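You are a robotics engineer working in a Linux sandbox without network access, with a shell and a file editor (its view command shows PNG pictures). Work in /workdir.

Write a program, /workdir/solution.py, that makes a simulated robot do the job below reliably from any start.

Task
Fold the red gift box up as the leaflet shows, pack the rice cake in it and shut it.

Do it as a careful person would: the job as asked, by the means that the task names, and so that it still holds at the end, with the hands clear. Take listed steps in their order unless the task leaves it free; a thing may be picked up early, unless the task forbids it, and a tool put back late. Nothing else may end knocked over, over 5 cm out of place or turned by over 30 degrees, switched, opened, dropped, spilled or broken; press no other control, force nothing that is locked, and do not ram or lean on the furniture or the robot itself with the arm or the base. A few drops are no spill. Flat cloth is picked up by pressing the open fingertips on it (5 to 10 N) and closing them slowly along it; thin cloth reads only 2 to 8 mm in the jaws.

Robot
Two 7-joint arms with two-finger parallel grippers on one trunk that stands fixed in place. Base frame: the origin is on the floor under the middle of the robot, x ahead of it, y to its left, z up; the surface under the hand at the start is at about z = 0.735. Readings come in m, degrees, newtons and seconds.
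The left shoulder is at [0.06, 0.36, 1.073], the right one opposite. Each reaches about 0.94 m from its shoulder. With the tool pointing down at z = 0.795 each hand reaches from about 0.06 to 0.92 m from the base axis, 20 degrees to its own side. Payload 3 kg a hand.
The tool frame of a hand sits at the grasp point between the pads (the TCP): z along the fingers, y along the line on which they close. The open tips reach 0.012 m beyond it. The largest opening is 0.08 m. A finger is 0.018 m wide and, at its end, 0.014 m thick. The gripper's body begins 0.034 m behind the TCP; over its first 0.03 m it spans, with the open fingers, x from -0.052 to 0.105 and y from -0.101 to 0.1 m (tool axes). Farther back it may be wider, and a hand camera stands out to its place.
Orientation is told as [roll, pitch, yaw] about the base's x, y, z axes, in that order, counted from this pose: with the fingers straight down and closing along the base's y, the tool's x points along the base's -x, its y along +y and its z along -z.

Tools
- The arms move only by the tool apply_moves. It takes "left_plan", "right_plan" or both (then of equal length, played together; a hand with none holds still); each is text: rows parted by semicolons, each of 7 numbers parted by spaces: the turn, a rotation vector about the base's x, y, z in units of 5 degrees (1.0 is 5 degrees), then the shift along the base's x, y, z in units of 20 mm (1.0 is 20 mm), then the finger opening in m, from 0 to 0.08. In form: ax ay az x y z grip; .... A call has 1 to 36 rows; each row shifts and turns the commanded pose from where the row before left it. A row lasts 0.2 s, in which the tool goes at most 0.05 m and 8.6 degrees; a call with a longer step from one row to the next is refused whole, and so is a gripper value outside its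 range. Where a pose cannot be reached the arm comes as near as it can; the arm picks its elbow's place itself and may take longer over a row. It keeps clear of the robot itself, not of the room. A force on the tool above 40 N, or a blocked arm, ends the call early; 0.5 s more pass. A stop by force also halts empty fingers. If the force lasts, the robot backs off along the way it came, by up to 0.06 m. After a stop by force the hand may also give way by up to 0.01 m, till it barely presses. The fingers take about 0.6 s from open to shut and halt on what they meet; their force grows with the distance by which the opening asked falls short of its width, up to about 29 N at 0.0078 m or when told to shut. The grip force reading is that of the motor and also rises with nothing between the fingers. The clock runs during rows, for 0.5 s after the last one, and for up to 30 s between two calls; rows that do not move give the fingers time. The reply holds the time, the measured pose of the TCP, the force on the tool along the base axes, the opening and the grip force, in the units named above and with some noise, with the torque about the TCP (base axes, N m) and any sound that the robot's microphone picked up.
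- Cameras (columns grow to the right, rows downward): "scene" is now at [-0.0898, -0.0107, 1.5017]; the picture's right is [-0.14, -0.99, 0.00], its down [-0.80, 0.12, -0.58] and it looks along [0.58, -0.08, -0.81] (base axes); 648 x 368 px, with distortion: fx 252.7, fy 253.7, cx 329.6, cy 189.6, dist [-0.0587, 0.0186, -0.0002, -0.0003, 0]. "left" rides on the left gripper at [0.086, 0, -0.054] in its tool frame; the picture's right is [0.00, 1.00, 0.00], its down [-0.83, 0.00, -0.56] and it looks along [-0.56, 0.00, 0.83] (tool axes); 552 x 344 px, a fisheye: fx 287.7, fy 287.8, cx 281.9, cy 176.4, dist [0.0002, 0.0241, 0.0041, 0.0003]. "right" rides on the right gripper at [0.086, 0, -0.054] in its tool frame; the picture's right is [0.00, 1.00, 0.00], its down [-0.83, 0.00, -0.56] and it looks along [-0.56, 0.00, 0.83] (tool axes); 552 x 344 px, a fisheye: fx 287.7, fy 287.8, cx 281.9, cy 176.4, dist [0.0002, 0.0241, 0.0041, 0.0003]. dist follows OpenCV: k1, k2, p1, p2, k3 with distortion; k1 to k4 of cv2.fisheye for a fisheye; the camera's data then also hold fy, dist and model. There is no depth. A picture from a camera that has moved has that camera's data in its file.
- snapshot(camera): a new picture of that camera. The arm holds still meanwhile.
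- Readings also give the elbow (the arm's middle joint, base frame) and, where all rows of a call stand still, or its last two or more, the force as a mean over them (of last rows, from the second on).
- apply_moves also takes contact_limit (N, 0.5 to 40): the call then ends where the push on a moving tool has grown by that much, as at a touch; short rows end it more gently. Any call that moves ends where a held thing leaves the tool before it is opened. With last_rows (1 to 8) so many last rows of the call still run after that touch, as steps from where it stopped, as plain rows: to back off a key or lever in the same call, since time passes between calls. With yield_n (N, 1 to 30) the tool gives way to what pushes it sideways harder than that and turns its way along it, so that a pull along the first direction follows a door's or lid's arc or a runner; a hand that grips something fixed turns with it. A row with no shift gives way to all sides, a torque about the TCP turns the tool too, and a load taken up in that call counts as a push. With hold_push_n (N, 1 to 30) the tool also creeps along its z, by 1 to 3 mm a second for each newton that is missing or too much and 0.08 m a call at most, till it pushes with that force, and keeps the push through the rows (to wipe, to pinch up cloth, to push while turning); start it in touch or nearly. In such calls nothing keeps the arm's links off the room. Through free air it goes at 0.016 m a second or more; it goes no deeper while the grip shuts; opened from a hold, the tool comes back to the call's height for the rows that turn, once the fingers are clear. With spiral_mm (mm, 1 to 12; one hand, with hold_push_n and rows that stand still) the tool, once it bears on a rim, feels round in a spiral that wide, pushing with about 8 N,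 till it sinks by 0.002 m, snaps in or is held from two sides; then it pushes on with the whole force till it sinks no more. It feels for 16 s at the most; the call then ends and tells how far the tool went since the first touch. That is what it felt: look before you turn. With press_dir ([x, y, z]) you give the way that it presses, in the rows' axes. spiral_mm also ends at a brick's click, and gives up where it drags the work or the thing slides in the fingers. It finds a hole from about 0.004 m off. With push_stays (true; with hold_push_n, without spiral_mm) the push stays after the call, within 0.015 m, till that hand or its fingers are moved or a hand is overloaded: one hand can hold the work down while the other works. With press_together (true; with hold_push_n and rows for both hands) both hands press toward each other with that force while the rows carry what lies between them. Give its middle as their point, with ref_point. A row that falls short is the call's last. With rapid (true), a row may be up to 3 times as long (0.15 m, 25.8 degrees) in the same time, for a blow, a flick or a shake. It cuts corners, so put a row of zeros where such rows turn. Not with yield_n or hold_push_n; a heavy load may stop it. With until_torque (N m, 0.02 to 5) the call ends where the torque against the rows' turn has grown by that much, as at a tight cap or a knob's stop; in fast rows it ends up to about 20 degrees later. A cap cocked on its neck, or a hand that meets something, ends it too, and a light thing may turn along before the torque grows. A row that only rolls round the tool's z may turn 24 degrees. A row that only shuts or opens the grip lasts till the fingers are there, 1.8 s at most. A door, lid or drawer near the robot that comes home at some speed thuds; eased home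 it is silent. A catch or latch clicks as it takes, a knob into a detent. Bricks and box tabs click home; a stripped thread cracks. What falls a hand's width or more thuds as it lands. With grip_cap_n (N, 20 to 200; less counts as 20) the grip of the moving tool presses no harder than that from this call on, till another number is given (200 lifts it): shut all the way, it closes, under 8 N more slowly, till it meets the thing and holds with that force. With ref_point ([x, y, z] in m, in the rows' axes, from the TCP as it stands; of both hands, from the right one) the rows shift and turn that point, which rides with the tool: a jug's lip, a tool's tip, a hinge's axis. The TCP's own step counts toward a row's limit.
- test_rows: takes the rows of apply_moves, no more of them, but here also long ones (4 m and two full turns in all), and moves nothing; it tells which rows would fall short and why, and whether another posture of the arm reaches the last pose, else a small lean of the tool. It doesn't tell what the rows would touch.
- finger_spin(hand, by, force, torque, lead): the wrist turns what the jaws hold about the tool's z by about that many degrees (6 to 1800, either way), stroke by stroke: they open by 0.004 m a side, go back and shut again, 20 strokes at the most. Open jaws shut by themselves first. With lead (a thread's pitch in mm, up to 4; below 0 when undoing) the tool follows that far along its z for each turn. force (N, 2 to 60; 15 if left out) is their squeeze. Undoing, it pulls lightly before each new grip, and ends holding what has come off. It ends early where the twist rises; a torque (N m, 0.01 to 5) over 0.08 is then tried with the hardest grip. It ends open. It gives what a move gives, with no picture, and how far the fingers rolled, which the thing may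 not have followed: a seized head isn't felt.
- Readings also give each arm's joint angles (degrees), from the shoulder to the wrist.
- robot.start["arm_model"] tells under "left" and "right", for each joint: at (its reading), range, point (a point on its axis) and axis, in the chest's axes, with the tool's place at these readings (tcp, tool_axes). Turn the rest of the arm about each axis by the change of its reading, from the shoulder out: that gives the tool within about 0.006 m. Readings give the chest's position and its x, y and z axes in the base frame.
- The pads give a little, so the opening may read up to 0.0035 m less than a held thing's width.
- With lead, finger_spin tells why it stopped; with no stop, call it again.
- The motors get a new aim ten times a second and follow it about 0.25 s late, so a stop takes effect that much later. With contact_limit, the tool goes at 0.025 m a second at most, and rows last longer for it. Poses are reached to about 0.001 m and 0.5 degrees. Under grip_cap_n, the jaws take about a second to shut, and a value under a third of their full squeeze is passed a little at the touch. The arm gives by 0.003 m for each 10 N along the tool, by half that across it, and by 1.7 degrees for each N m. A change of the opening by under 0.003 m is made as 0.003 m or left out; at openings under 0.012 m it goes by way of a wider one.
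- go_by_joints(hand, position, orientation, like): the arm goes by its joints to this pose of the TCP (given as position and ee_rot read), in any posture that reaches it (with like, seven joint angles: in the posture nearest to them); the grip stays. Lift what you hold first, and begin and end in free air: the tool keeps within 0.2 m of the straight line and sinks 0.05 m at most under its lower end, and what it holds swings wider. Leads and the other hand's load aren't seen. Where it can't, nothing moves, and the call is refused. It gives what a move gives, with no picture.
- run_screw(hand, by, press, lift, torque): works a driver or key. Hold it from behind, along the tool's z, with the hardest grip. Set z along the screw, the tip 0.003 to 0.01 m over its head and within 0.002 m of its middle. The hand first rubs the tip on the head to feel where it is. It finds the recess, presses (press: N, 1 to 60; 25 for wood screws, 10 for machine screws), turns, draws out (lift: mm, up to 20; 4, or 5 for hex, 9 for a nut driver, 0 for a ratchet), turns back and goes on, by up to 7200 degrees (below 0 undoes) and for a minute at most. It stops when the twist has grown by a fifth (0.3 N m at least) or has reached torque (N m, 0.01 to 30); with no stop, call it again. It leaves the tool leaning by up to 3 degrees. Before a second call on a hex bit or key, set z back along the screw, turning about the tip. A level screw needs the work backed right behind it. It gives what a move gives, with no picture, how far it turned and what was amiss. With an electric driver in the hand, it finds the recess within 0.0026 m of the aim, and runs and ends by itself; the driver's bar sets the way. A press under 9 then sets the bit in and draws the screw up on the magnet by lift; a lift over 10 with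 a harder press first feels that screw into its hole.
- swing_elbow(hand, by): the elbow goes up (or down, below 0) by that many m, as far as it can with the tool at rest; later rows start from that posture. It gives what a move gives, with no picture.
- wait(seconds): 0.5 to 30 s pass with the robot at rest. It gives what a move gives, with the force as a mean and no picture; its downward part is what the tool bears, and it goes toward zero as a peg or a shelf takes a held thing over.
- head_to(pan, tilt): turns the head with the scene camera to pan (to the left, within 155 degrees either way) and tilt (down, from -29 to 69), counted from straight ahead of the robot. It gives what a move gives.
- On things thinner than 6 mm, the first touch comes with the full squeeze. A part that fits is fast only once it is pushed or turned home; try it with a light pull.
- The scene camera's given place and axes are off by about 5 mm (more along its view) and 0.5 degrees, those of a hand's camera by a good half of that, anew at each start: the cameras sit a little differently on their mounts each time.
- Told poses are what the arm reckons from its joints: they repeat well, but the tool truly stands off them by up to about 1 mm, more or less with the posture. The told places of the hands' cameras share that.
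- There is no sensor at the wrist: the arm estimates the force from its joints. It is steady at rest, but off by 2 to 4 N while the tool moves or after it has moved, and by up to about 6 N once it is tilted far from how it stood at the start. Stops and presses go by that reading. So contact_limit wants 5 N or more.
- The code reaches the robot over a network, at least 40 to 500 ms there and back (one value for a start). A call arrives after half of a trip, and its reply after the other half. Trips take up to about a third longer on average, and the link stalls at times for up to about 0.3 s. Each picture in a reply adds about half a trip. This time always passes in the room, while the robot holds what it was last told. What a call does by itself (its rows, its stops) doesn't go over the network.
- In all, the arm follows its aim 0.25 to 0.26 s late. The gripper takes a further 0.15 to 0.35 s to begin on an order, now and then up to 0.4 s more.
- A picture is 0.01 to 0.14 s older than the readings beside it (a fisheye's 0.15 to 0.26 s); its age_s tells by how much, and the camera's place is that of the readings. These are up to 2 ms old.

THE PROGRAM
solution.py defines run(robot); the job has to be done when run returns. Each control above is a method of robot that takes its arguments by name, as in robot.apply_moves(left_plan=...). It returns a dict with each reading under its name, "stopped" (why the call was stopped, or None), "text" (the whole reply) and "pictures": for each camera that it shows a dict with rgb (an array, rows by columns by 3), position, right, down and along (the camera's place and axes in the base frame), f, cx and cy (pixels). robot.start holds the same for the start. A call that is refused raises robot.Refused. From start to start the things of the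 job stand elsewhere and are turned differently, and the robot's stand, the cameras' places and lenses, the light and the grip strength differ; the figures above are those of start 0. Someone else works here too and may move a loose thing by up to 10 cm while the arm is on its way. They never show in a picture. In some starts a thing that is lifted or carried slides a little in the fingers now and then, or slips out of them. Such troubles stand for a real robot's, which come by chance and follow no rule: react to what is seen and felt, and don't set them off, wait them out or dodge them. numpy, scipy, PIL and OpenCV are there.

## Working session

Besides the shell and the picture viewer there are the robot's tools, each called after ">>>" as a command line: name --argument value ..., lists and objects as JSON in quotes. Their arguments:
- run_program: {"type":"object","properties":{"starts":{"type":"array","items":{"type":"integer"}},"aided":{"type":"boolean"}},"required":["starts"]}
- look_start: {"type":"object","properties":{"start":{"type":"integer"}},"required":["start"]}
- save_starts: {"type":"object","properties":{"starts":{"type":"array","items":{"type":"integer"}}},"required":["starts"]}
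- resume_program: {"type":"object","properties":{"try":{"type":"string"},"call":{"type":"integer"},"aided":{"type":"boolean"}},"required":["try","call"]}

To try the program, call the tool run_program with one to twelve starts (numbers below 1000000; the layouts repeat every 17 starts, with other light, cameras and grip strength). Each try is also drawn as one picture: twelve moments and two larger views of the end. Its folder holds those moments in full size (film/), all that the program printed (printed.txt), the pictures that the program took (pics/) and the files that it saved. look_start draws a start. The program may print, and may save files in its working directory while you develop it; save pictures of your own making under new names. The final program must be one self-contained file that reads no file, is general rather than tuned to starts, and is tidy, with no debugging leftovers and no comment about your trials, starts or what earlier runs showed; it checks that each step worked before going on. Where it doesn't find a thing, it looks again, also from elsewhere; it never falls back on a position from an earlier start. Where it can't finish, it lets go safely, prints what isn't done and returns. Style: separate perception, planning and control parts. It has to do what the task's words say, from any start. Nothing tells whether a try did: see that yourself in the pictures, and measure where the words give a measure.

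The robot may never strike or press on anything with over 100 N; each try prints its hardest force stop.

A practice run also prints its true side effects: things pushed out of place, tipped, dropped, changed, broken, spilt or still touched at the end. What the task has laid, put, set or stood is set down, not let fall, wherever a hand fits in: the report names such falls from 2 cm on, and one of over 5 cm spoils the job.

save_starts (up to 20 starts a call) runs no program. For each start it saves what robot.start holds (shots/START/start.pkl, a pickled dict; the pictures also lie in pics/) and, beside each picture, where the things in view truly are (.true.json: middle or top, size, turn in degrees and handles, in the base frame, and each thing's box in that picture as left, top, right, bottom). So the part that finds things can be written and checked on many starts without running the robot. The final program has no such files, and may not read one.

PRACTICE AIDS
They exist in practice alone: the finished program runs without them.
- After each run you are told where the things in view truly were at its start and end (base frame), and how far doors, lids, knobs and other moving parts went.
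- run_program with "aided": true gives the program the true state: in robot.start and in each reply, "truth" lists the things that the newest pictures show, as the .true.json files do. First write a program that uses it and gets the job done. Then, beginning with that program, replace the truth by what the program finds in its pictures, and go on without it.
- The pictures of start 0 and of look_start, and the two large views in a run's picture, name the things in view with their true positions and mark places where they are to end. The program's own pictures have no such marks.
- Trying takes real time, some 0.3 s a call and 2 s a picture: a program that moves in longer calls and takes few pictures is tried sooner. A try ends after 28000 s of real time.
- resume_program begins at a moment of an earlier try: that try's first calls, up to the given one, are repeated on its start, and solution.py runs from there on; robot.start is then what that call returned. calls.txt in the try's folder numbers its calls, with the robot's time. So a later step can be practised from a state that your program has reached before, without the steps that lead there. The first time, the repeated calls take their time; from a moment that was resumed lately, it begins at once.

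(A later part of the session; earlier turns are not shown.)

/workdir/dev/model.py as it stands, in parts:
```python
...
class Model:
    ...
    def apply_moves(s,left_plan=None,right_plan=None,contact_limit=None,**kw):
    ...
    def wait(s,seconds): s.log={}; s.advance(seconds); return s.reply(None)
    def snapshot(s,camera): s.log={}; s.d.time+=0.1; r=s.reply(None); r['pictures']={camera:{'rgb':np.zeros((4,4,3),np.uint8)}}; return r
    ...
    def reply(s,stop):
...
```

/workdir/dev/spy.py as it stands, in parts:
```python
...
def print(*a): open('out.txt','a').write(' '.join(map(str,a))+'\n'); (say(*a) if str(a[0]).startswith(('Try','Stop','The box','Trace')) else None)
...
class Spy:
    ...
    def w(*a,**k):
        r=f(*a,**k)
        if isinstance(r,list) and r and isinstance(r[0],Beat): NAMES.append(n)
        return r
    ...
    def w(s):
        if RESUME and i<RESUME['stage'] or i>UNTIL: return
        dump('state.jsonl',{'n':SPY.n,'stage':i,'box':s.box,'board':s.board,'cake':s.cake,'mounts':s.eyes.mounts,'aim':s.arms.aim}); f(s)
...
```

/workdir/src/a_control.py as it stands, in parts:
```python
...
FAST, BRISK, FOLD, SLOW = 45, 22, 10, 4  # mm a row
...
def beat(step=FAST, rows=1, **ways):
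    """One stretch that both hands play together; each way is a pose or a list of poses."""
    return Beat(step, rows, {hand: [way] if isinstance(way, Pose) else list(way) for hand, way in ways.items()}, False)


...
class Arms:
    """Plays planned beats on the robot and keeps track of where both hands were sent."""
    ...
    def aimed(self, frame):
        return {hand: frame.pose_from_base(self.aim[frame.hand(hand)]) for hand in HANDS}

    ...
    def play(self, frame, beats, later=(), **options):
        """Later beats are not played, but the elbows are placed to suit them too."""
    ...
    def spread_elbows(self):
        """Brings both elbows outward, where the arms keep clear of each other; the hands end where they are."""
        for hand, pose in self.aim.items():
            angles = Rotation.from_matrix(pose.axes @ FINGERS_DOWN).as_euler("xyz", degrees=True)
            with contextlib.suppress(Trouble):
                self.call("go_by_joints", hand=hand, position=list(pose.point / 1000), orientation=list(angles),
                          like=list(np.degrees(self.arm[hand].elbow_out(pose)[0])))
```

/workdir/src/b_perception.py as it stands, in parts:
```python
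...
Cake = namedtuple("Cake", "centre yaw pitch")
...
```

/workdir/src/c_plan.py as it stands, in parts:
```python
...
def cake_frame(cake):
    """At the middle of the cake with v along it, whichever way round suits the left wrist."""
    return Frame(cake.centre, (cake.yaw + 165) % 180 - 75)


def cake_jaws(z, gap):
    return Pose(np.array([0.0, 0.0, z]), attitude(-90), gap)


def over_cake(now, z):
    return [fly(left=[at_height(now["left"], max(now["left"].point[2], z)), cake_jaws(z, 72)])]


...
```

```bash
cd /workdir; for r in runs/038* runs/039* runs/04[0-5]* runs/04[7-9]* runs/05[0-2]*; do echo "== $r"; grep -v "^$" $r/printed.txt | head -8 | cut -c1-900; done; python3 dev/x2.py '053_start214' '053_start219' '053_start217' '046_start116' | cut -c1-200
```

```text
== runs/038_start14
X (72, 34.2, 200) 33.6/9.8! 33.6/9.9 33.6/10.2 | 28.9/16.9! 34.2/2.2 34.2/2.0 | 33.4/2.1! 33.6/2.0 33.6/1.9 | 34.4/0.0! 34.8/1.6 34.8/0.5 | 33.1/2.7! 33.1/2.3 33.1/2.4 | 33.4/2.4! 33.4/2.0 33.3/1.5 |
== runs/039_start14
X 31.4/33.2 32.3/9.8 32.1/1.5 (72, 32, 200)| 31.2/2.9! 31.2/3.1 31.2/3.1 (72, 32, 200)| 26.8/18.0! 32.3/2.7 32.3/2.2 (72, 32, 200)| 32.5/2.2! 32.5/1.4 32.5/1.8 (72, 33, 200)| 26.8/14.1! 33.1/1.6 33.1/1.0 (72, 33, 200)|
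== runs/040_start14
X 34.8/9.8 35.0/2.4 34.8/1.9 (60, 34.5, 20)| 28.7/15.0! 33.8/0.9 34.4/1.2 (60, 34.5, 20)|
== runs/041_start10
X 39.4/2.6[-3,5,t0] 39.4/3.1[-4,10,t16] 39.3/2.5[-3,12,t14] | 38.1/1.9![-2,5,t0] 38.1/1.6[-3,11,t15] 37.1/0.6[-2,25,t0] | 35.6/4.4[-3,5,t0] 35.6/4.1[-3,6,t0] |
== runs/041_start14
X 38.8/3.0[-3,5,t0] 39.0/3.2[-4,9,t15] 38.8/3.2[-3,11,t14] | 35.9/7.9![-3,5,t1] 35.9/8.0[-4,5,t1] 35.9/7.8[-4,5,t1] | 34.4/2.0![-2,5,t1] 34.4/2.2[-2,13,t12] |
== runs/041_start31
X 39.1/5.1[-4,5,t0] 39.1/4.2[-4,8,t16] 38.0/0.1![-11,29,t0] | 38.3/5.0[-3,1,t1] 38.3/5.2[-3,3,t10] 38.3/4.9[-3,3,t10] | 36.5/9.0[-3,5,t1] 36.5/9.1[-4,5,t1] |
== runs/041_start4
X 38.9/3.7[-3,5,t0] 38.9/3.3[-3,11,t16] 38.1/0.0![83,35,t0] | 38.1/4.3[-3,5,t0] 38.1/4.1[-3,7,t9] 38.1/4.0[-3,7,t9] | 35.9/7.9[-3,5,t0] 35.9/8.0[-3,5,t0] |
== runs/041_start48
X 38.9/3.5[-3,4,t0] 38.9/3.3[-3,9,t16] 38.9/4.1[-4,9,t16] | 38.1/4.4[-3,5,t0] 38.1/4.7[-3,9,t14] 38.1/3.7[-3,10,t16] | 36.1/7.8[-4,5,t0] 36.1/8.2[-3,6,t0] |
== runs/042_start14
X 30.6/14.4! 36.9/2.1 36.9/1.4 (72, 36.7, 200)| 35.7/2.1! 35.7/2.2 35.7/2.2 (72, 36.7, 200)| 35.2/2.6! 35.0/3.0 35.0/2.2 (66, 36.7, 200)| 35.3/2.7! 35.3/2.4 35.3/2.5 (60, 36.7, 200)| 36.7/1.6! 36.7/1.3 36.7/1.7 (72, 36.7, 200)| 36.1/1.8 36.1/1.8 36.1/2.0 (66, 36, 200)| 30.2/14.9! 36.1/0.8 36.1/1.6 (72, 36, 200)|
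== runs/043_start14
X 35.9/7.9 35.3/8.7 35.3/9.1 | 33.8/9.9! 33.8/9.3 33.8/9.7 | 35.3/5.5 35.2/6.0 35.2/5.4 |
== runs/044_start14
X 80.0/0.1@16.8 34.4/8.3!@18.9 34.4/8.1@20.2 | 80.0/0.1@23.2 35.0/6.0@24.9 35.0/6.6@26.2 | 79.6/0.0@29.3 35.2/2.1!@31.6 35.3/11.4@32.9 | 80.0/0.1@36.1 33.4/3.2@37.6 33.3/2.9@38.9 | 80.0/0.1@41.9 34.0/3.6!@43.5 33.8/2.2@44.9 | 80.0/0.1@48.1 33.4/2.9!@49.6 33.3/2.2@50.9 | 80.0/0.1@53.9 34.6/2.2!@56.2 34.6/1.6@57.5 |
== runs/045_start14
X 45.2/0.0@21.5 z0.7718 yaw-131 ['fingers rolled: -30.0', 'strokes: 1'] 45.2/0.1@22.8 z0.7718 yaw-131 45.2/0.2@24.9 z0.7718 yaw-131 | 39.0/0.0@36.1 z0.7734 yaw-31 ['fingers rolled: -100.0', 'strokes: 2'] 39.0/0.1@37.4 z0.7733 yaw-31 39.0/0.0@39.6 z0.7733 yaw-31 |
== runs/047_start103
== runs/047_start116
== runs/047_start14
== runs/047_start31
== runs/048_start14
X | 80 33.4/10.6!@20.6 33.4/10.7@21.7 33.4/10.1@23.4 | mov 33.6/8.6!@27.1 33.6/8.9@28.3 33.6/8.9@30.0 | 54 35.0/2.5!@33.3 31.7/3.7@34.5 34.4/2.2@36.2
== runs/049_start14
X | air 72.0/0.0@18.7 46.0/0.1@20.1 46.0 46.0 46.0 46.0 46.0 46.0/0.1@22.7 | air 72.0/0.0@24.2 46.0/0.0@25.7 46.0 46.0 46.0 46.0 46.0 46.0/0.0@28.4 | 38.4 72.0/0.0@30.2 36.9/2.3!@31.5 36.9 37.7 37.6 37.6 37.6 37.6/4.9@34.0 | ramp 71.6/0.2@35.7 35.5/9.6@37.4 35.4 35.3 35.3 35.3 35.3 35.3/9.2@40.0 | mov 72.4/0.1@42.2 34.8/11.5@43.6 34.8 32.2 29.0 34.2 34.5 34.4/1.3@46.5
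== runs/050_start14
X | ramp 35.5/9.3@20.4 35.5/8.9@21.6 35.5/9.2@23.3 | ramp 35.7/8.4@26.9 35.7/8.4@28.1 35.7/8.3@29.7 | ramp 35.5/10.2@33.7 35.3/9.0@34.9 35.3/8.5@36.6 | slow 35.0/1.7!@41.4 28.1/14.6@42.6 34.6/0.1@44.3
== runs/051_start116
X | ramp 34.6/9.5@21.0 34.8/3.1@22.4 34.6/2.2@24.3
== runs/052_start116
X | back 35.5/5.9@21.5 35.0/4.7@22.9 35.0/4.4@24.8 | back 32.8/24.5@28.4 34.7/3.0@29.8 34.7/2.4@31.7
046_start116
   150 t326.2-330.3 from 72.0 34.2x4 34.2mx2 ->29.8/15.5 F [-0.3, 0.3, 0.8] dz5 cz765 t1  stopped in row 4 (left hand): the held thing left the tool; 
   151 t330.3-332.8 from 29.8 34.2mx5 ->33.2/0.7 F [-0.3, 1.3, 0.6] dz26 cz765 t0  
   166 t348.5-353.4 from 71.8 34.2x4 34.2mx2 ->34.6/2.0 F [0.3, -0.2, -2.3] dz9 cz779 t15  
   167 t353.4-355.5 from 34.6 34.2mx9 60.0x1 60.0mx5 ->33.8/0.0 F [-1.0, 1.0, -0.8] dz31 cz765 t0  stopped in row 7 (left hand): the held thing left the tool; 
   182 t370.7-374.4 from 71.8 34.2x4 34.2mx2 ->29.3/13.8 F [0.1, -0.1, 0.6] dz3 cz765 t0  stopped in row 3 (left hand): the held thing left the tool; 
   183 t374.4-376.5 from 29.3 34.2mx3 34.2x1 34.2mx2 ->34.1/2.6 F [0.7, 0.4, -2.4] dz6 cz781 t8  
   204 t400.3-404.0 from 72.4 34.2x4 34.2mx2 ->32.9/4.0 F [-0.4, 0.7, -0.3] dz6 cz765 t1  stopped in row 2 (left hand): the held thing left the tool; 
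   205 t404.0-406.4 from 32.9 34.2mx3 34.2x2 34.2mx2 ->32.8/3.6 F [0.8, 0.5, -3.0] dz6 cz784 t1  
   206 t406.4-411.6 from 32.8 34.2mx21 ->32.9/3.8 F [1.7, 0.3, -0.8] dz6 cz867 t14  
053_start214
   28 t40.0-43.9 from 72.1 34.2x4 34.2mx2 ->34.3/0.0 F [-1.0, -0.8, 1.4] dz5 cz765 t0  stopped in row 4 (left hand): the held thing left the tool; 
   29 t43.9-45.7 from 34.3 34.2mx5 ->33.9/0.7 F [-0.4, 0.3, -1.4] dz24 cz765 t0  
   44 t60.8-64.1 from 72.1 34.2x4 34.2mx2 ->28.7/16.0 F [-1.7, 0.9, 0.7] dz3 cz765 t0  stopped in row 3 (left hand): the held thing left the tool; 
   45 t64.1-66.7 from 28.7 34.2mx3 34.2x1 34.2mx2 ->34.7/0.4 F [-1.1, 2.8, 1.1] dz24 cz764 t0  
   46 t66.7-69.2 from 34.7 34.2mx9 60.0x1 60.0mx5 ->34.3/0.2 F [-1.0, 1.5, 0.4] dz26 cz765 t0  stopped in row 9 (left hand): the force on the tool passed i
   61 t83.2-86.6 from 72.4 34.2x4 34.2mx2 ->33.6/2.0 F [-0.7, 0.5, 0.1] dz2 cz765 t0  stopped in row 2 (left hand): the held thing left the tool; 
   62 t86.6-88.8 from 33.6 34.2mx3 34.2x2 34.2mx2 ->33.6/2.5 F [-0.2, 0.5, -2.6] dz7 cz780 t16  
053_start217
   151 t262.7-264.5 from 72.0 34.2x4 34.2mx2 ->33.4/10.5 F [-1.3, -1.1, -1.2] dz5 cz765 t0  stopped in row 2 (left hand): the held thing left the tool; 
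   152 t264.5-266.5 from 33.4 34.2mx3 34.2x2 34.2mx2 ->33.4/9.9 F [-1.0, -0.9, -2.6] dz6 cz784 t0  
   153 t266.5-270.3 from 33.4 34.2mx16 ->33.4/9.9 F [-1.6, 0.2, -2.5] dz6 cz867 t14  
053_start219
   158 t323.9-328.0 from 72.1 34.2x4 34.2mx2 ->29.2/15.0 F [0.2, 0.8, -2.9] dz6 cz783 t2  stopped in row 6 (left hand): the held thing left the tool; 
   159 t328.0-329.4 from 29.2 34.2mx3 ->34.7/0.1 F [0.6, 2.4, 1.7] dz27 cz764 t0  
   174 t343.9-347.3 from 71.6 34.2x4 34.2mx2 ->29.2/15.0 F [0.2, 0.9, 1.3] dz4 cz765 t1  stopped in row 2 (left hand): the held thing left the tool; 
   175 t347.3-349.6 from 29.2 34.2mx3 34.2x2 34.2mx2 ->34.5/1.7 F [0.0, 1.1, -2.0] dz12 cz777 t13  
   190 t364.1-367.3 from 72.1 34.2x4 34.2mx2 ->29.1/14.9 F [-1.1, 0.9, -0.7] dz4 cz765 t1  stopped in row 3 (left hand): the held thing left the tool; 
   191 t367.3-369.3 from 29.1 34.2mx3 34.2x1 34.2mx2 ->34.5/1.5 F [-1.3, 0.7, -1.7] dz12 cz777 t13  
```

```bash
cd /workdir; cat > dev/x6.py <<'EOF'
import json,glob,sys,numpy as np
for run in sorted(sum([glob.glob('/workdir/runs/'+p) for p in sys.argv[1:]],[])):
    try: L=[json.loads(l) for l in open(run+'/log.jsonl')]
    except Exception: continue
    R={}; plain=[]; grips=[]; gmax=[]; cake=None; first=None
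    for r in L:
        for t in r.get('truth',[]):
            if t['name']=='rice cake': cake=t
        old=dict(R); R.update(r)
        a=r.get('args',{})
        for h in ('left','right'):
            p=a.get(h+'_plan')
            if not p: continue
            rows=np.array([[float(x) for x in w.split()] for w in p.split(';')]); g=rows[:,6]*1000
            if g[-1]==0 and 1.5<R[h+'_finger_gap']*1000<5 and h=='left': gmax.append(R[h+'_grip_force'])
            if h=='left' and abs(g[0]-34.2)<.01 and first is None: first=(R['left_finger_gap']*1000,R['left_grip_force'],bool(R['stopped']),R['time_s']-old['time_s'])
    print(run.split('/')[-1],'gmax %.1f'%np.median(gmax or [0]),first and '%.1f/%.1f %s dt %.1f'%first, first and 'k %.1f'%(first[1]/(first[0]-34.2)))
EOF
python3 dev/x6.py '036*' '037*' '046*' '053*'; head -c 1500 runs/053_start219/log.jsonl; echo; sed -n 1,12p runs/053_start219/calls.txt
```

```text
036_start0 gmax 0.0 36.4/7.1 False dt 3.8 k 3.2
036_start10 gmax 19.9 36.1/7.3 False dt 4.2 k 3.8
036_start11 gmax 35.2 36.6/8.9 False dt 4.3 k 3.7
036_start12 gmax 40.1 35.7/7.3 False dt 3.1 k 4.9
036_start13 gmax 38.9 36.2/7.8 False dt 3.0 k 3.9
036_start14 gmax 38.2 28.9/16.9 True dt 2.7 k -3.2
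036_start15 gmax 0.0 None None
036_start2 gmax 40.9 35.6/9.2 False dt 4.2 k 6.6
036_start4 gmax 42.9 35.9/8.2 False dt 3.9 k 4.8
036_start6 gmax 30.7 36.1/6.6 False dt 2.8 k 3.5
036_start7 gmax 0.0 36.1/9.4 False dt 2.6 k 4.9
036_start9 gmax 28.9 35.5/7.8 False dt 4.1 k 6.0
037_start0 gmax 0.0 36.1/6.4 False dt 2.0 k 3.4
037_start14 gmax 0.0 34.6/0.4 True dt 1.9 k 1.0
037_start4 gmax 0.0 35.6/6.6 False dt 2.1 k 4.7
046_start102 gmax 44.3 35.6/7.9 False dt 3.9 k 5.6
046_start103 gmax 42.2 36.1/7.8 False dt 2.8 k 4.1
046_start105 gmax 39.9 35.8/8.0 False dt 4.6 k 5.0
046_start106 gmax 20.8 36.2/7.9 False dt 2.7 k 4.0
046_start107 gmax 34.1 None None
046_start109 gmax 28.9 35.8/8.5 False dt 3.1 k 5.3
046_start110 gmax 25.8 36.7/8.7 False dt 4.5 k 3.5
046_start112 gmax 21.6 36.0/7.2 False dt 3.1 k 4.0
046_start114 gmax 25.7 35.8/7.6 False dt 3.2 k 4.8
046_start116 gmax 30.0 29.8/15.5 True dt 4.1 k -3.5
046_start117 gmax 27.0 36.3/9.4 False dt 4.0 k 4.5
046_start118 gmax 34.9 35.9/6.9 False dt 3.5 k 4.1
053_start204 gmax 21.8 36.1/7.1 False dt 4.0 k 3.7
053_start206 gmax 22.9 36.0/6.2 False dt 3.2 k 3.4
053_start207 gmax 0.0 None None
053_start209 gmax 35.0 35.9/8.7 False dt 2.7 k 5.1
053_start210 gmax 24.5 36.0/7.9 False dt 2.6 k 4.4
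053_start211 gmax 25.1 36.7/7.3 False dt 4.4 k 2.9
053_start213 gmax 40.8 36.0/7.4 False dt 3.2 k 4.1
053_start214 gmax 0.0 34.3/0.0 True dt 3.9 k 0.0
053_start215 gmax 30.0 36.2/6.7 False dt 3.2 k 3.4
053_start217 gmax 42.4 33.4/10.5 True dt 1.8 k -13.1
053_start218 gmax 29.3 36.0/9.1 False dt 3.0 k 5.1
053_start219 gmax 34.4 29.2/15.0 True dt 4.1 k -3.0
{"n": 1, "call": "go_by_joints", "args": {"hand": "left", "position": [0.6324, 0.1982, 1.0547], "orientation": [0.0, 0.0, 0.1], "like": [-45.74155529121039, 20.866469964773277, 67.86817914597856, 108.89892929701246, -21.431529713368846, 64.544306689875, 30.387349358132383]}, "stopped": null, "text": "time_s: 2.6\nleft_position: [0.632, 0.1982, 1.0544]\nleft_ee_rot: [0.0, 0.0, 0.0]\nleft_force: [-0.7, 2.1, 2.0]\nleft_ft_torque: [-0.25, 0.11, -0.11]\nleft_finger_gap: 0.0801\nleft_grip_force: 0.1\nleft_joint angles: [-43.9, 19.1, 65.3, 109.2, -19.3, 63.9, 28.9]\nleft_elbow: [0.21, 0.4, 1.36]\nright_position: [0.5339, -0.29, 1.0084]\nright_ee_rot: [0.0, 0.0, 0.0]\nright_force: [-0.3, -0.9, -0.5]\nright_ft_torque: [0.01, -0.01, 0.03]\nright_finger_gap: 0.0801\nright_grip_force: 0.0\nright_joint angles: [3.8, -7.2, 4.5, 136.8, 0.8, 50.4, 7.8]\nright_elbow: [0.1019, -0.351, 1.397]\nchest position: [-0.0001, -0.0002, 1.0731]\nchest axes: [[1.0, 0.0, 0.0], [0.0, 1.0, 0.0001], [0.0, -0.0001, 1.0]]\nhead pan, tilt: [-8.1, 56.0]", "time_s": 2.6, "left_position": [0.632, 0.1982, 1.0544], "left_ee_rot": [0.0, 0.0, 0.0], "left_force": [-0.7, 2.1, 2.0], "left_ft_torque": [-0.25, 0.11, -0.11], "left_finger_gap": 0.0801, "left_grip_force": 0.1, "left_joint angles": [-43.9, 19.1, 65.3, 109.2, -19.3, 63.9, 28.9], "left_elbow": [0.21, 0.4, 1.36], "right_position": [0.5339, -0.29, 1.0084], "right_ee_rot": [0.0, 0.0, 0.0], "right_force": [-0.3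, -0.9, -0.5], "right_ft_torque": [0.01, -0.01, 0.03], "
1 2.6 s go_by_joints
2 6.7 s go_by_joints
3 7.0 s snapshot
4 7.5 s snapshot
5 8.1 s snapshot
6 9.7 s swing_elbow
7 11.9 s apply_moves
8 12.2 s snapshot
9 12.7 s snapshot
10 13.2 s snapshot
11 16.5 s apply_moves
12 16.9 s snapshot
```

```bash
cd /workdir; ls runs/049_start14 runs/047_start14; cat runs/049_start14/calls.txt | tr '\n' ';' | cut -c1-1500; echo; ls dev/g*.py; cat dev/g3.py | head -40; cat runs/047_start14/calls.txt
```

```text
runs/047_start14:
calls.txt
film
film.png
g_T1_0.png
g_T1_1.png
g_T1_2.png
g_T1_3.png
g_T1_4.png
g_T1_5.png
g_T1_6.png
g_T1_7.png
g_T2_0.png
g_T2_1.png
g_T2_2.png
g_T2_3.png
g_T2_4.png
g_T2_5.png
g_T2_6.png
g_T2_7.png
g_T3_0.png
g_T3_1.png
g_T3_2.png
g_T3_3.png
g_T3_4.png
g_T3_5.png
g_T3_6.png
g_T3_7.png
g_T4_0.png
g_T4_1.png
g_T4_2.png
g_T4_3.png
g_T4_4.png
g_T4_5.png
g_T4_6.png
g_T4_7.png
g_T5_0.png
g_T5_1.png
g_T5_2.png
g_T5_3.png
g_T5_4.png
g_T5_5.png
g_T5_6.png
g_T5_7.png
out.txt
pics
printed.txt
solution.py

runs/049_start14:
calls.txt
film
film.png
pics
printed.txt
solution.py
1 4.1 s go_by_joints;2 7.7 s go_by_joints;3 12.5 s apply_moves;4 15.8 s apply_moves;5 16.7 s apply_moves;6 17.6 s apply_moves;7 18.7 s apply_moves;8 20.1 s apply_moves;9 20.3 s snapshot;10 20.6 s snapshot;11 20.8 s snapshot;12 21.1 s snapshot;13 21.4 s snapshot;14 22.7 s wait;15 22.9 s snapshot;16 24.2 s apply_moves;17 25.7 s apply_moves;18 26.0 s snapshot;19 26.3 s snapshot;20 26.5 s snapshot;21 26.8 s snapshot;22 27.1 s snapshot;23 28.4 s wait;24 28.6 s snapshot;25 30.2 s apply_moves;26 31.5 s apply_moves;27 31.6 s snapshot;28 31.9 s snapshot;29 32.2 s snapshot;30 32.5 s snapshot;31 32.7 s snapshot;32 34.0 s wait;33 34.2 s snapshot;34 35.7 s apply_moves;35 37.4 s apply_moves;36 37.5 s snapshot;37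 37.8 s snapshot;38 38.1 s snapshot;39 38.4 s snapshot;40 38.7 s snapshot;41 40.0 s wait;42 40.2 s snapshot;43 42.2 s apply_moves;44 43.6 s apply_moves;45 43.8 s snapshot;46 44.1 s snapshot;47 44.5 s snapshot;48 44.9 s snapshot;49 45.1 s snapshot;50 46.5 s wait;51 46.7 s snapshot;52 48.1 s apply_moves;

dev/g1.py
dev/g2.py
dev/g3.py
dev/g4.py
dev/go.py
import numpy as np,cv2
def run(robot):
    out=[]
    def rd(r): out.append('%.1f/%.1f%s@%.1f'%(r['left_finger_gap']*1000,r['left_grip_force'],'!' if r['stopped'] else '',r['time_s'])); return r
    def rows(*gs,**k): return robot.apply_moves(left_plan=';'.join('0 0 0 0 0 %g %g'%((g[1]/20,g[0]/1000) if isinstance(g,tuple) else (0,g/1000)) for g in gs),**k)
    def dn(*gs): return [(g,-6/len(gs)) for g in gs]
    def watch(n=5):
        ims=[np.float32(robot.snapshot(camera='left')['pictures']['left']['rgb'][305:340]).mean(2,dtype=np.float32) for i in range(n)]
        r=robot.wait(seconds=0.5); ref=np.float32(robot.snapshot(camera='left')['pictures']['left']['rgb'][305:340]).mean(2,dtype=np.float32)
        for im in ims:
            sh=[]
            for x0 in (130,340):
                q=cv2.matchTemplate(im[:,x0-50:x0+150],ref[:,x0:x0+100],cv2.TM_CCOEFF_NORMED)[0]; k=q[1:-1].argmax()+1
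                sh.append(k-50+(q[k+1]-q[k-1])/(4*q[k]-2*q[k+1]-2*q[k-1]))
            out.append('%.1f'%(r['left_finger_gap']*1000+(sh[1]-sh[0])/3.4))
        return rd(r)
    for name,a,b in eval(ORDER):
        out.append('| '+name); rd(rows(*a)); rd(rows(*b)); r=watch()
        if r['left_finger_gap']<0.037 and r['left_grip_force']<3.5: break
    rows(72); print('X',*out)
1 4.1 s go_by_joints
2 7.7 s go_by_joints
3 12.5 s apply_moves
4 15.8 s apply_moves
5 16.7 s apply_moves
6 17.6 s apply_moves
7 19.2 s apply_moves
8 19.4 s test_rows
9 19.6 s snapshot
10 19.9 s snapshot
11 20.1 s snapshot
12 20.4 s snapshot
13 20.7 s snapshot
14 21.0 s snapshot
15 21.3 s snapshot
16 21.6 s snapshot
17 22.9 s wait
18 24.1 s apply_moves
19 25.3 s apply_moves
20 27.5 s apply_moves
21 27.7 s test_rows
22 27.9 s snapshot
23 28.1 s snapshot
24 28.5 s snapshot
25 28.8 s snapshot
26 29.1 s snapshot
27 29.4 s snapshot
28 29.7 s snapshot
29 30.0 s snapshot
30 31.3 s wait
31 32.6 s apply_moves
32 33.9 s apply_moves
33 35.4 s apply_moves
34 35.5 s test_rows
35 35.7 s snapshot
36 36.0 s snapshot
37 36.3 s snapshot
38 36.6 s snapshot
39 36.9 s snapshot
40 37.1 s snapshot
41 37.4 s snapshot
42 37.7 s snapshot
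43 39.0 s wait
44 40.3 s apply_moves
45 41.8 s apply_moves
46 43.7 s apply_moves
47 44.0 s test_rows
48 44.1 s snapshot
49 44.5 s snapshot
50 44.9 s snapshot
51 45.2 s snapshot
52 45.5 s snapshot
53 45.9 s snapshot
54 46.2 s snapshot
55 46.5 s snapshot
56 47.8 s wait
57 49.3 s apply_moves
58 51.0 s apply_moves
59 52.9 s apply_moves
60 53.0 s test_rows
61 53.2 s snapshot
62 53.5 s snapshot
63 53.8 s snapshot
64 54.1 s snapshot
65 54.4 s snapshot
66 54.7 s snapshot
67 55.0 s snapshot
68 55.3 s snapshot
69 56.6 s wait
70 58.1 s apply_moves
```

```bash
cd /workdir; wc -l runs/047_start14/solution.py; tail -45 runs/047_start14/solution.py | cut -c1-260; cat dev/build.py | head -40
```

```text
1368 runs/047_start14/solution.py
        radius = (RIDGE_GAP * cos_sin(180 - lid + lean)[1] - CARD / 2) / cos_sin(fold)[1]
        return ridge_jaws(wall, lid, fold, lean, RIDGE_GAP, radius)
    return [beat(SLOW, right=[jaws(*stage) for stage in ((158, 116, 24), (163, 106, 15), (168, 99, 6), (174, 94, -4))])]


def lid_presser(z):
    return tips((-22, 5, z), attitude(90, side=-15), RIDGE_GAP)


def reach_over_lid():
    return [fly(right=lid_presser(130)), beat(FOLD, right=lid_presser(80))]


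def press_lid():
    """Without leaving the lid, the fingertips slide to its front edge and press it home."""
    return [beat(2, right=lid_presser(64)), beat(2, right=lid_presser(59)), beat(rows=2), beat(SLOW, right=lid_presser(68)), beat(BRISK, right=lid_presser(110))]

def run(robot):
    A=Arms(robot); A.spread_elbows()
    c=[t for t in robot.start['truth'] if t['name']=='rice cake'][0]; cake=Cake(np.array(c['centre'])*1000,c['yaw'],0); f=cake_frame(cake)
    A.play(f,over_cake(A.aimed(f),70)); A.play(f,astride_cake())
    def out(*a): open('out.txt','a').write(' '.join(map(str,a))+'\n')
    def rd(r): return '%.1f/%.1f%s@%.2f'%(r['left_finger_gap']*1000,r['left_grip_force'],'!' if r['stopped'] else '',r['time_s'])
    def rows(*gs): return robot.apply_moves(left_plan=';'.join('0 0 0 0 0 %g %g'%(0.01*(-1)**i*(g>0),abs(g)/1000) for i,g in enumerate(gs)))
    def watch(tag,r):
        o=[rd(r)]; t0=r['time_s']
        for i in range(40):
            q=robot.test_rows(left_plan='0 0 0 0 0 0 0.04')
            if 'left_finger_gap' not in q: break
            o.append(rd(q))
            if q['time_s']>t0+2: break
        if len(o)==1:
            for i in range(8):
                p=robot.snapshot(camera='left')['pictures']['left']; cv2.imwrite('g_%s_%d.png'%(tag,i),p['rgb'][...,::-1])
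            o.append(str(q)[:200]*(tag=='T1'))
        o.append(rd(robot.wait(seconds=0.5))); out(tag,*o)
    def at(v,gap):
        r=rows(-gap); A.reply={**A.reply,**r}; A.aim['left']=A.measured('left')._replace(gap=gap)
        A.play(f,[beat(BRISK,left=shifted(cake_jaws(6,gap),v=v))]); out('at',v,rd(A.reply))
    at(0,72); watch('T1',rows(34.2))
    at(27,54); watch('T2',rows(34.2,35.6))
    at(-27,72); watch('T3',rows(-34.2))
    at(52,72); watch('T4',rows(60,50,42,34.2))
    at(-52,80); watch('T5',rows(-34.2))
    rows(-72)
"""build.py: plain solution.py.  build.py spy [ASSIST=0] [UNTIL=stage] [RUN=runs/x STAGE=n] [PATCH=file]: with the logging driver"""
import sys,os,json,re
s=''.join(open('/workdir/src/'+f).read() for f in sorted(os.listdir('/workdir/src')) if f.endswith('.py'))
if len(sys.argv)>1:
    o=dict(a.split('=') for a in sys.argv[2:]); R=None
    if 'RUN' in o: R=[r for r in map(json.loads,open(o['RUN']+'/state.jsonl')) if r['stage']==int(o['STAGE'])][-1]; print('resume at call',R['n'])
    plans=[n for n in re.findall(r'^def (\w+)',open('/workdir/src/c_plan.py').read(),re.M) if n not in('scoop_front_edge',)]
    stages=re.findall(r'", job\.(\w+)\)',s)
    s+=(open(o['PATCH']).read() if 'PATCH' in o else '')+'\nRESUME=%r\nASSIST=%s\nUNTIL=%s\nPLANS=%r\nSTAGES=%r\n'%(R,o.get('ASSIST',1),o.get('UNTIL',9),plans,stages)+open('/workdir/dev/spy.py').read()
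compile(s,'s','exec'); open('/workdir/solution.py','w').write(s)
```

```bash
cd /workdir; cat > dev/g5.py <<'EOF'

def run(robot):
    A=Arms(robot); A.spread_elbows()
    c=[t for t in robot.start['truth'] if t['name']=='rice cake'][0]; cake=Cake(np.array(c['centre'])*1000,c['yaw'],0); f=cake_frame(cake)
    A.play(f,over_cake(A.aimed(f),70))
    c=([t for t in A.reply['truth'] if t['name']=='rice cake']+[c])[0]; cake=Cake(np.array(c['centre'])*1000,c['yaw'],0); f=cake_frame(cake)
    A.play(f,[beat(FOLD,left=cake_jaws(60,72)),beat(FOLD,left=cake_jaws(6,72))])
    out=[]; flip=[1]
    def rd(r): out.append('%.1f/%.1f%s@%.1f'%(r['left_finger_gap']*1000,r['left_grip_force'],'!' if r['stopped'] else '',r['time_s'])); return r
    def mv(g,z=0):
        flip[0]*=-1; return robot.apply_moves(left_plan='0 0 0 0 0 %g %g'%(z/20 or 0.02*flip[0],g/1000))
    def watch(n=5):
        ims=[np.float32(robot.snapshot(camera='left')['pictures']['left']['rgb'][305:340]).mean(2,dtype=np.float32) for i in range(n)]
        r=robot.wait(seconds=0.5); ref=np.float32(robot.snapshot(camera='left')['pictures']['left']['rgb'][305:340]).mean(2,dtype=np.float32)
        for im in ims:
            sh=[]
            for x0 in (130,340):
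                q=cv2.matchTemplate(im[:,x0-50:x0+150],ref[:,x0:x0+100],cv2.TM_CCOEFF_NORMED)[0]; k=q[1:-1].argmax()+1
                sh.append(k-50+(q[k+1]-q[k-1])/(4*q[k]-2*q[k+1]-2*q[k-1]))
            out.append('%.1f'%(r['left_finger_gap']*1000+(sh[1]-sh[0])/3.4))
        return rd(r)
    t0=A.reply['time_s']; r=rd(mv(34.2)); trip=max(r['time_s']-t0-0.7,0.1); out.insert(0,'%.1f'%t0)
    watch(int(np.clip(1.5/trip,4,12)))
    mv(80); mv(80,45); out.append('| air')
    for i in range(4):
        out.append('%.0f'%(mv(0)['left_finger_gap']*1000)); robot.wait(seconds=0.6); out.append('%.0f,'%(80-mv(80)['left_finger_gap']*1000)); robot.wait(seconds=0.6)
    open('out.txt','w').write(' '.join(out)+'\n')
EOF
cat src/a_control.py src/b_perception.py src/c_plan.py dev/g5.py > solution.py; python3 -m py_compile solution.py
```

```text
(no output)
```

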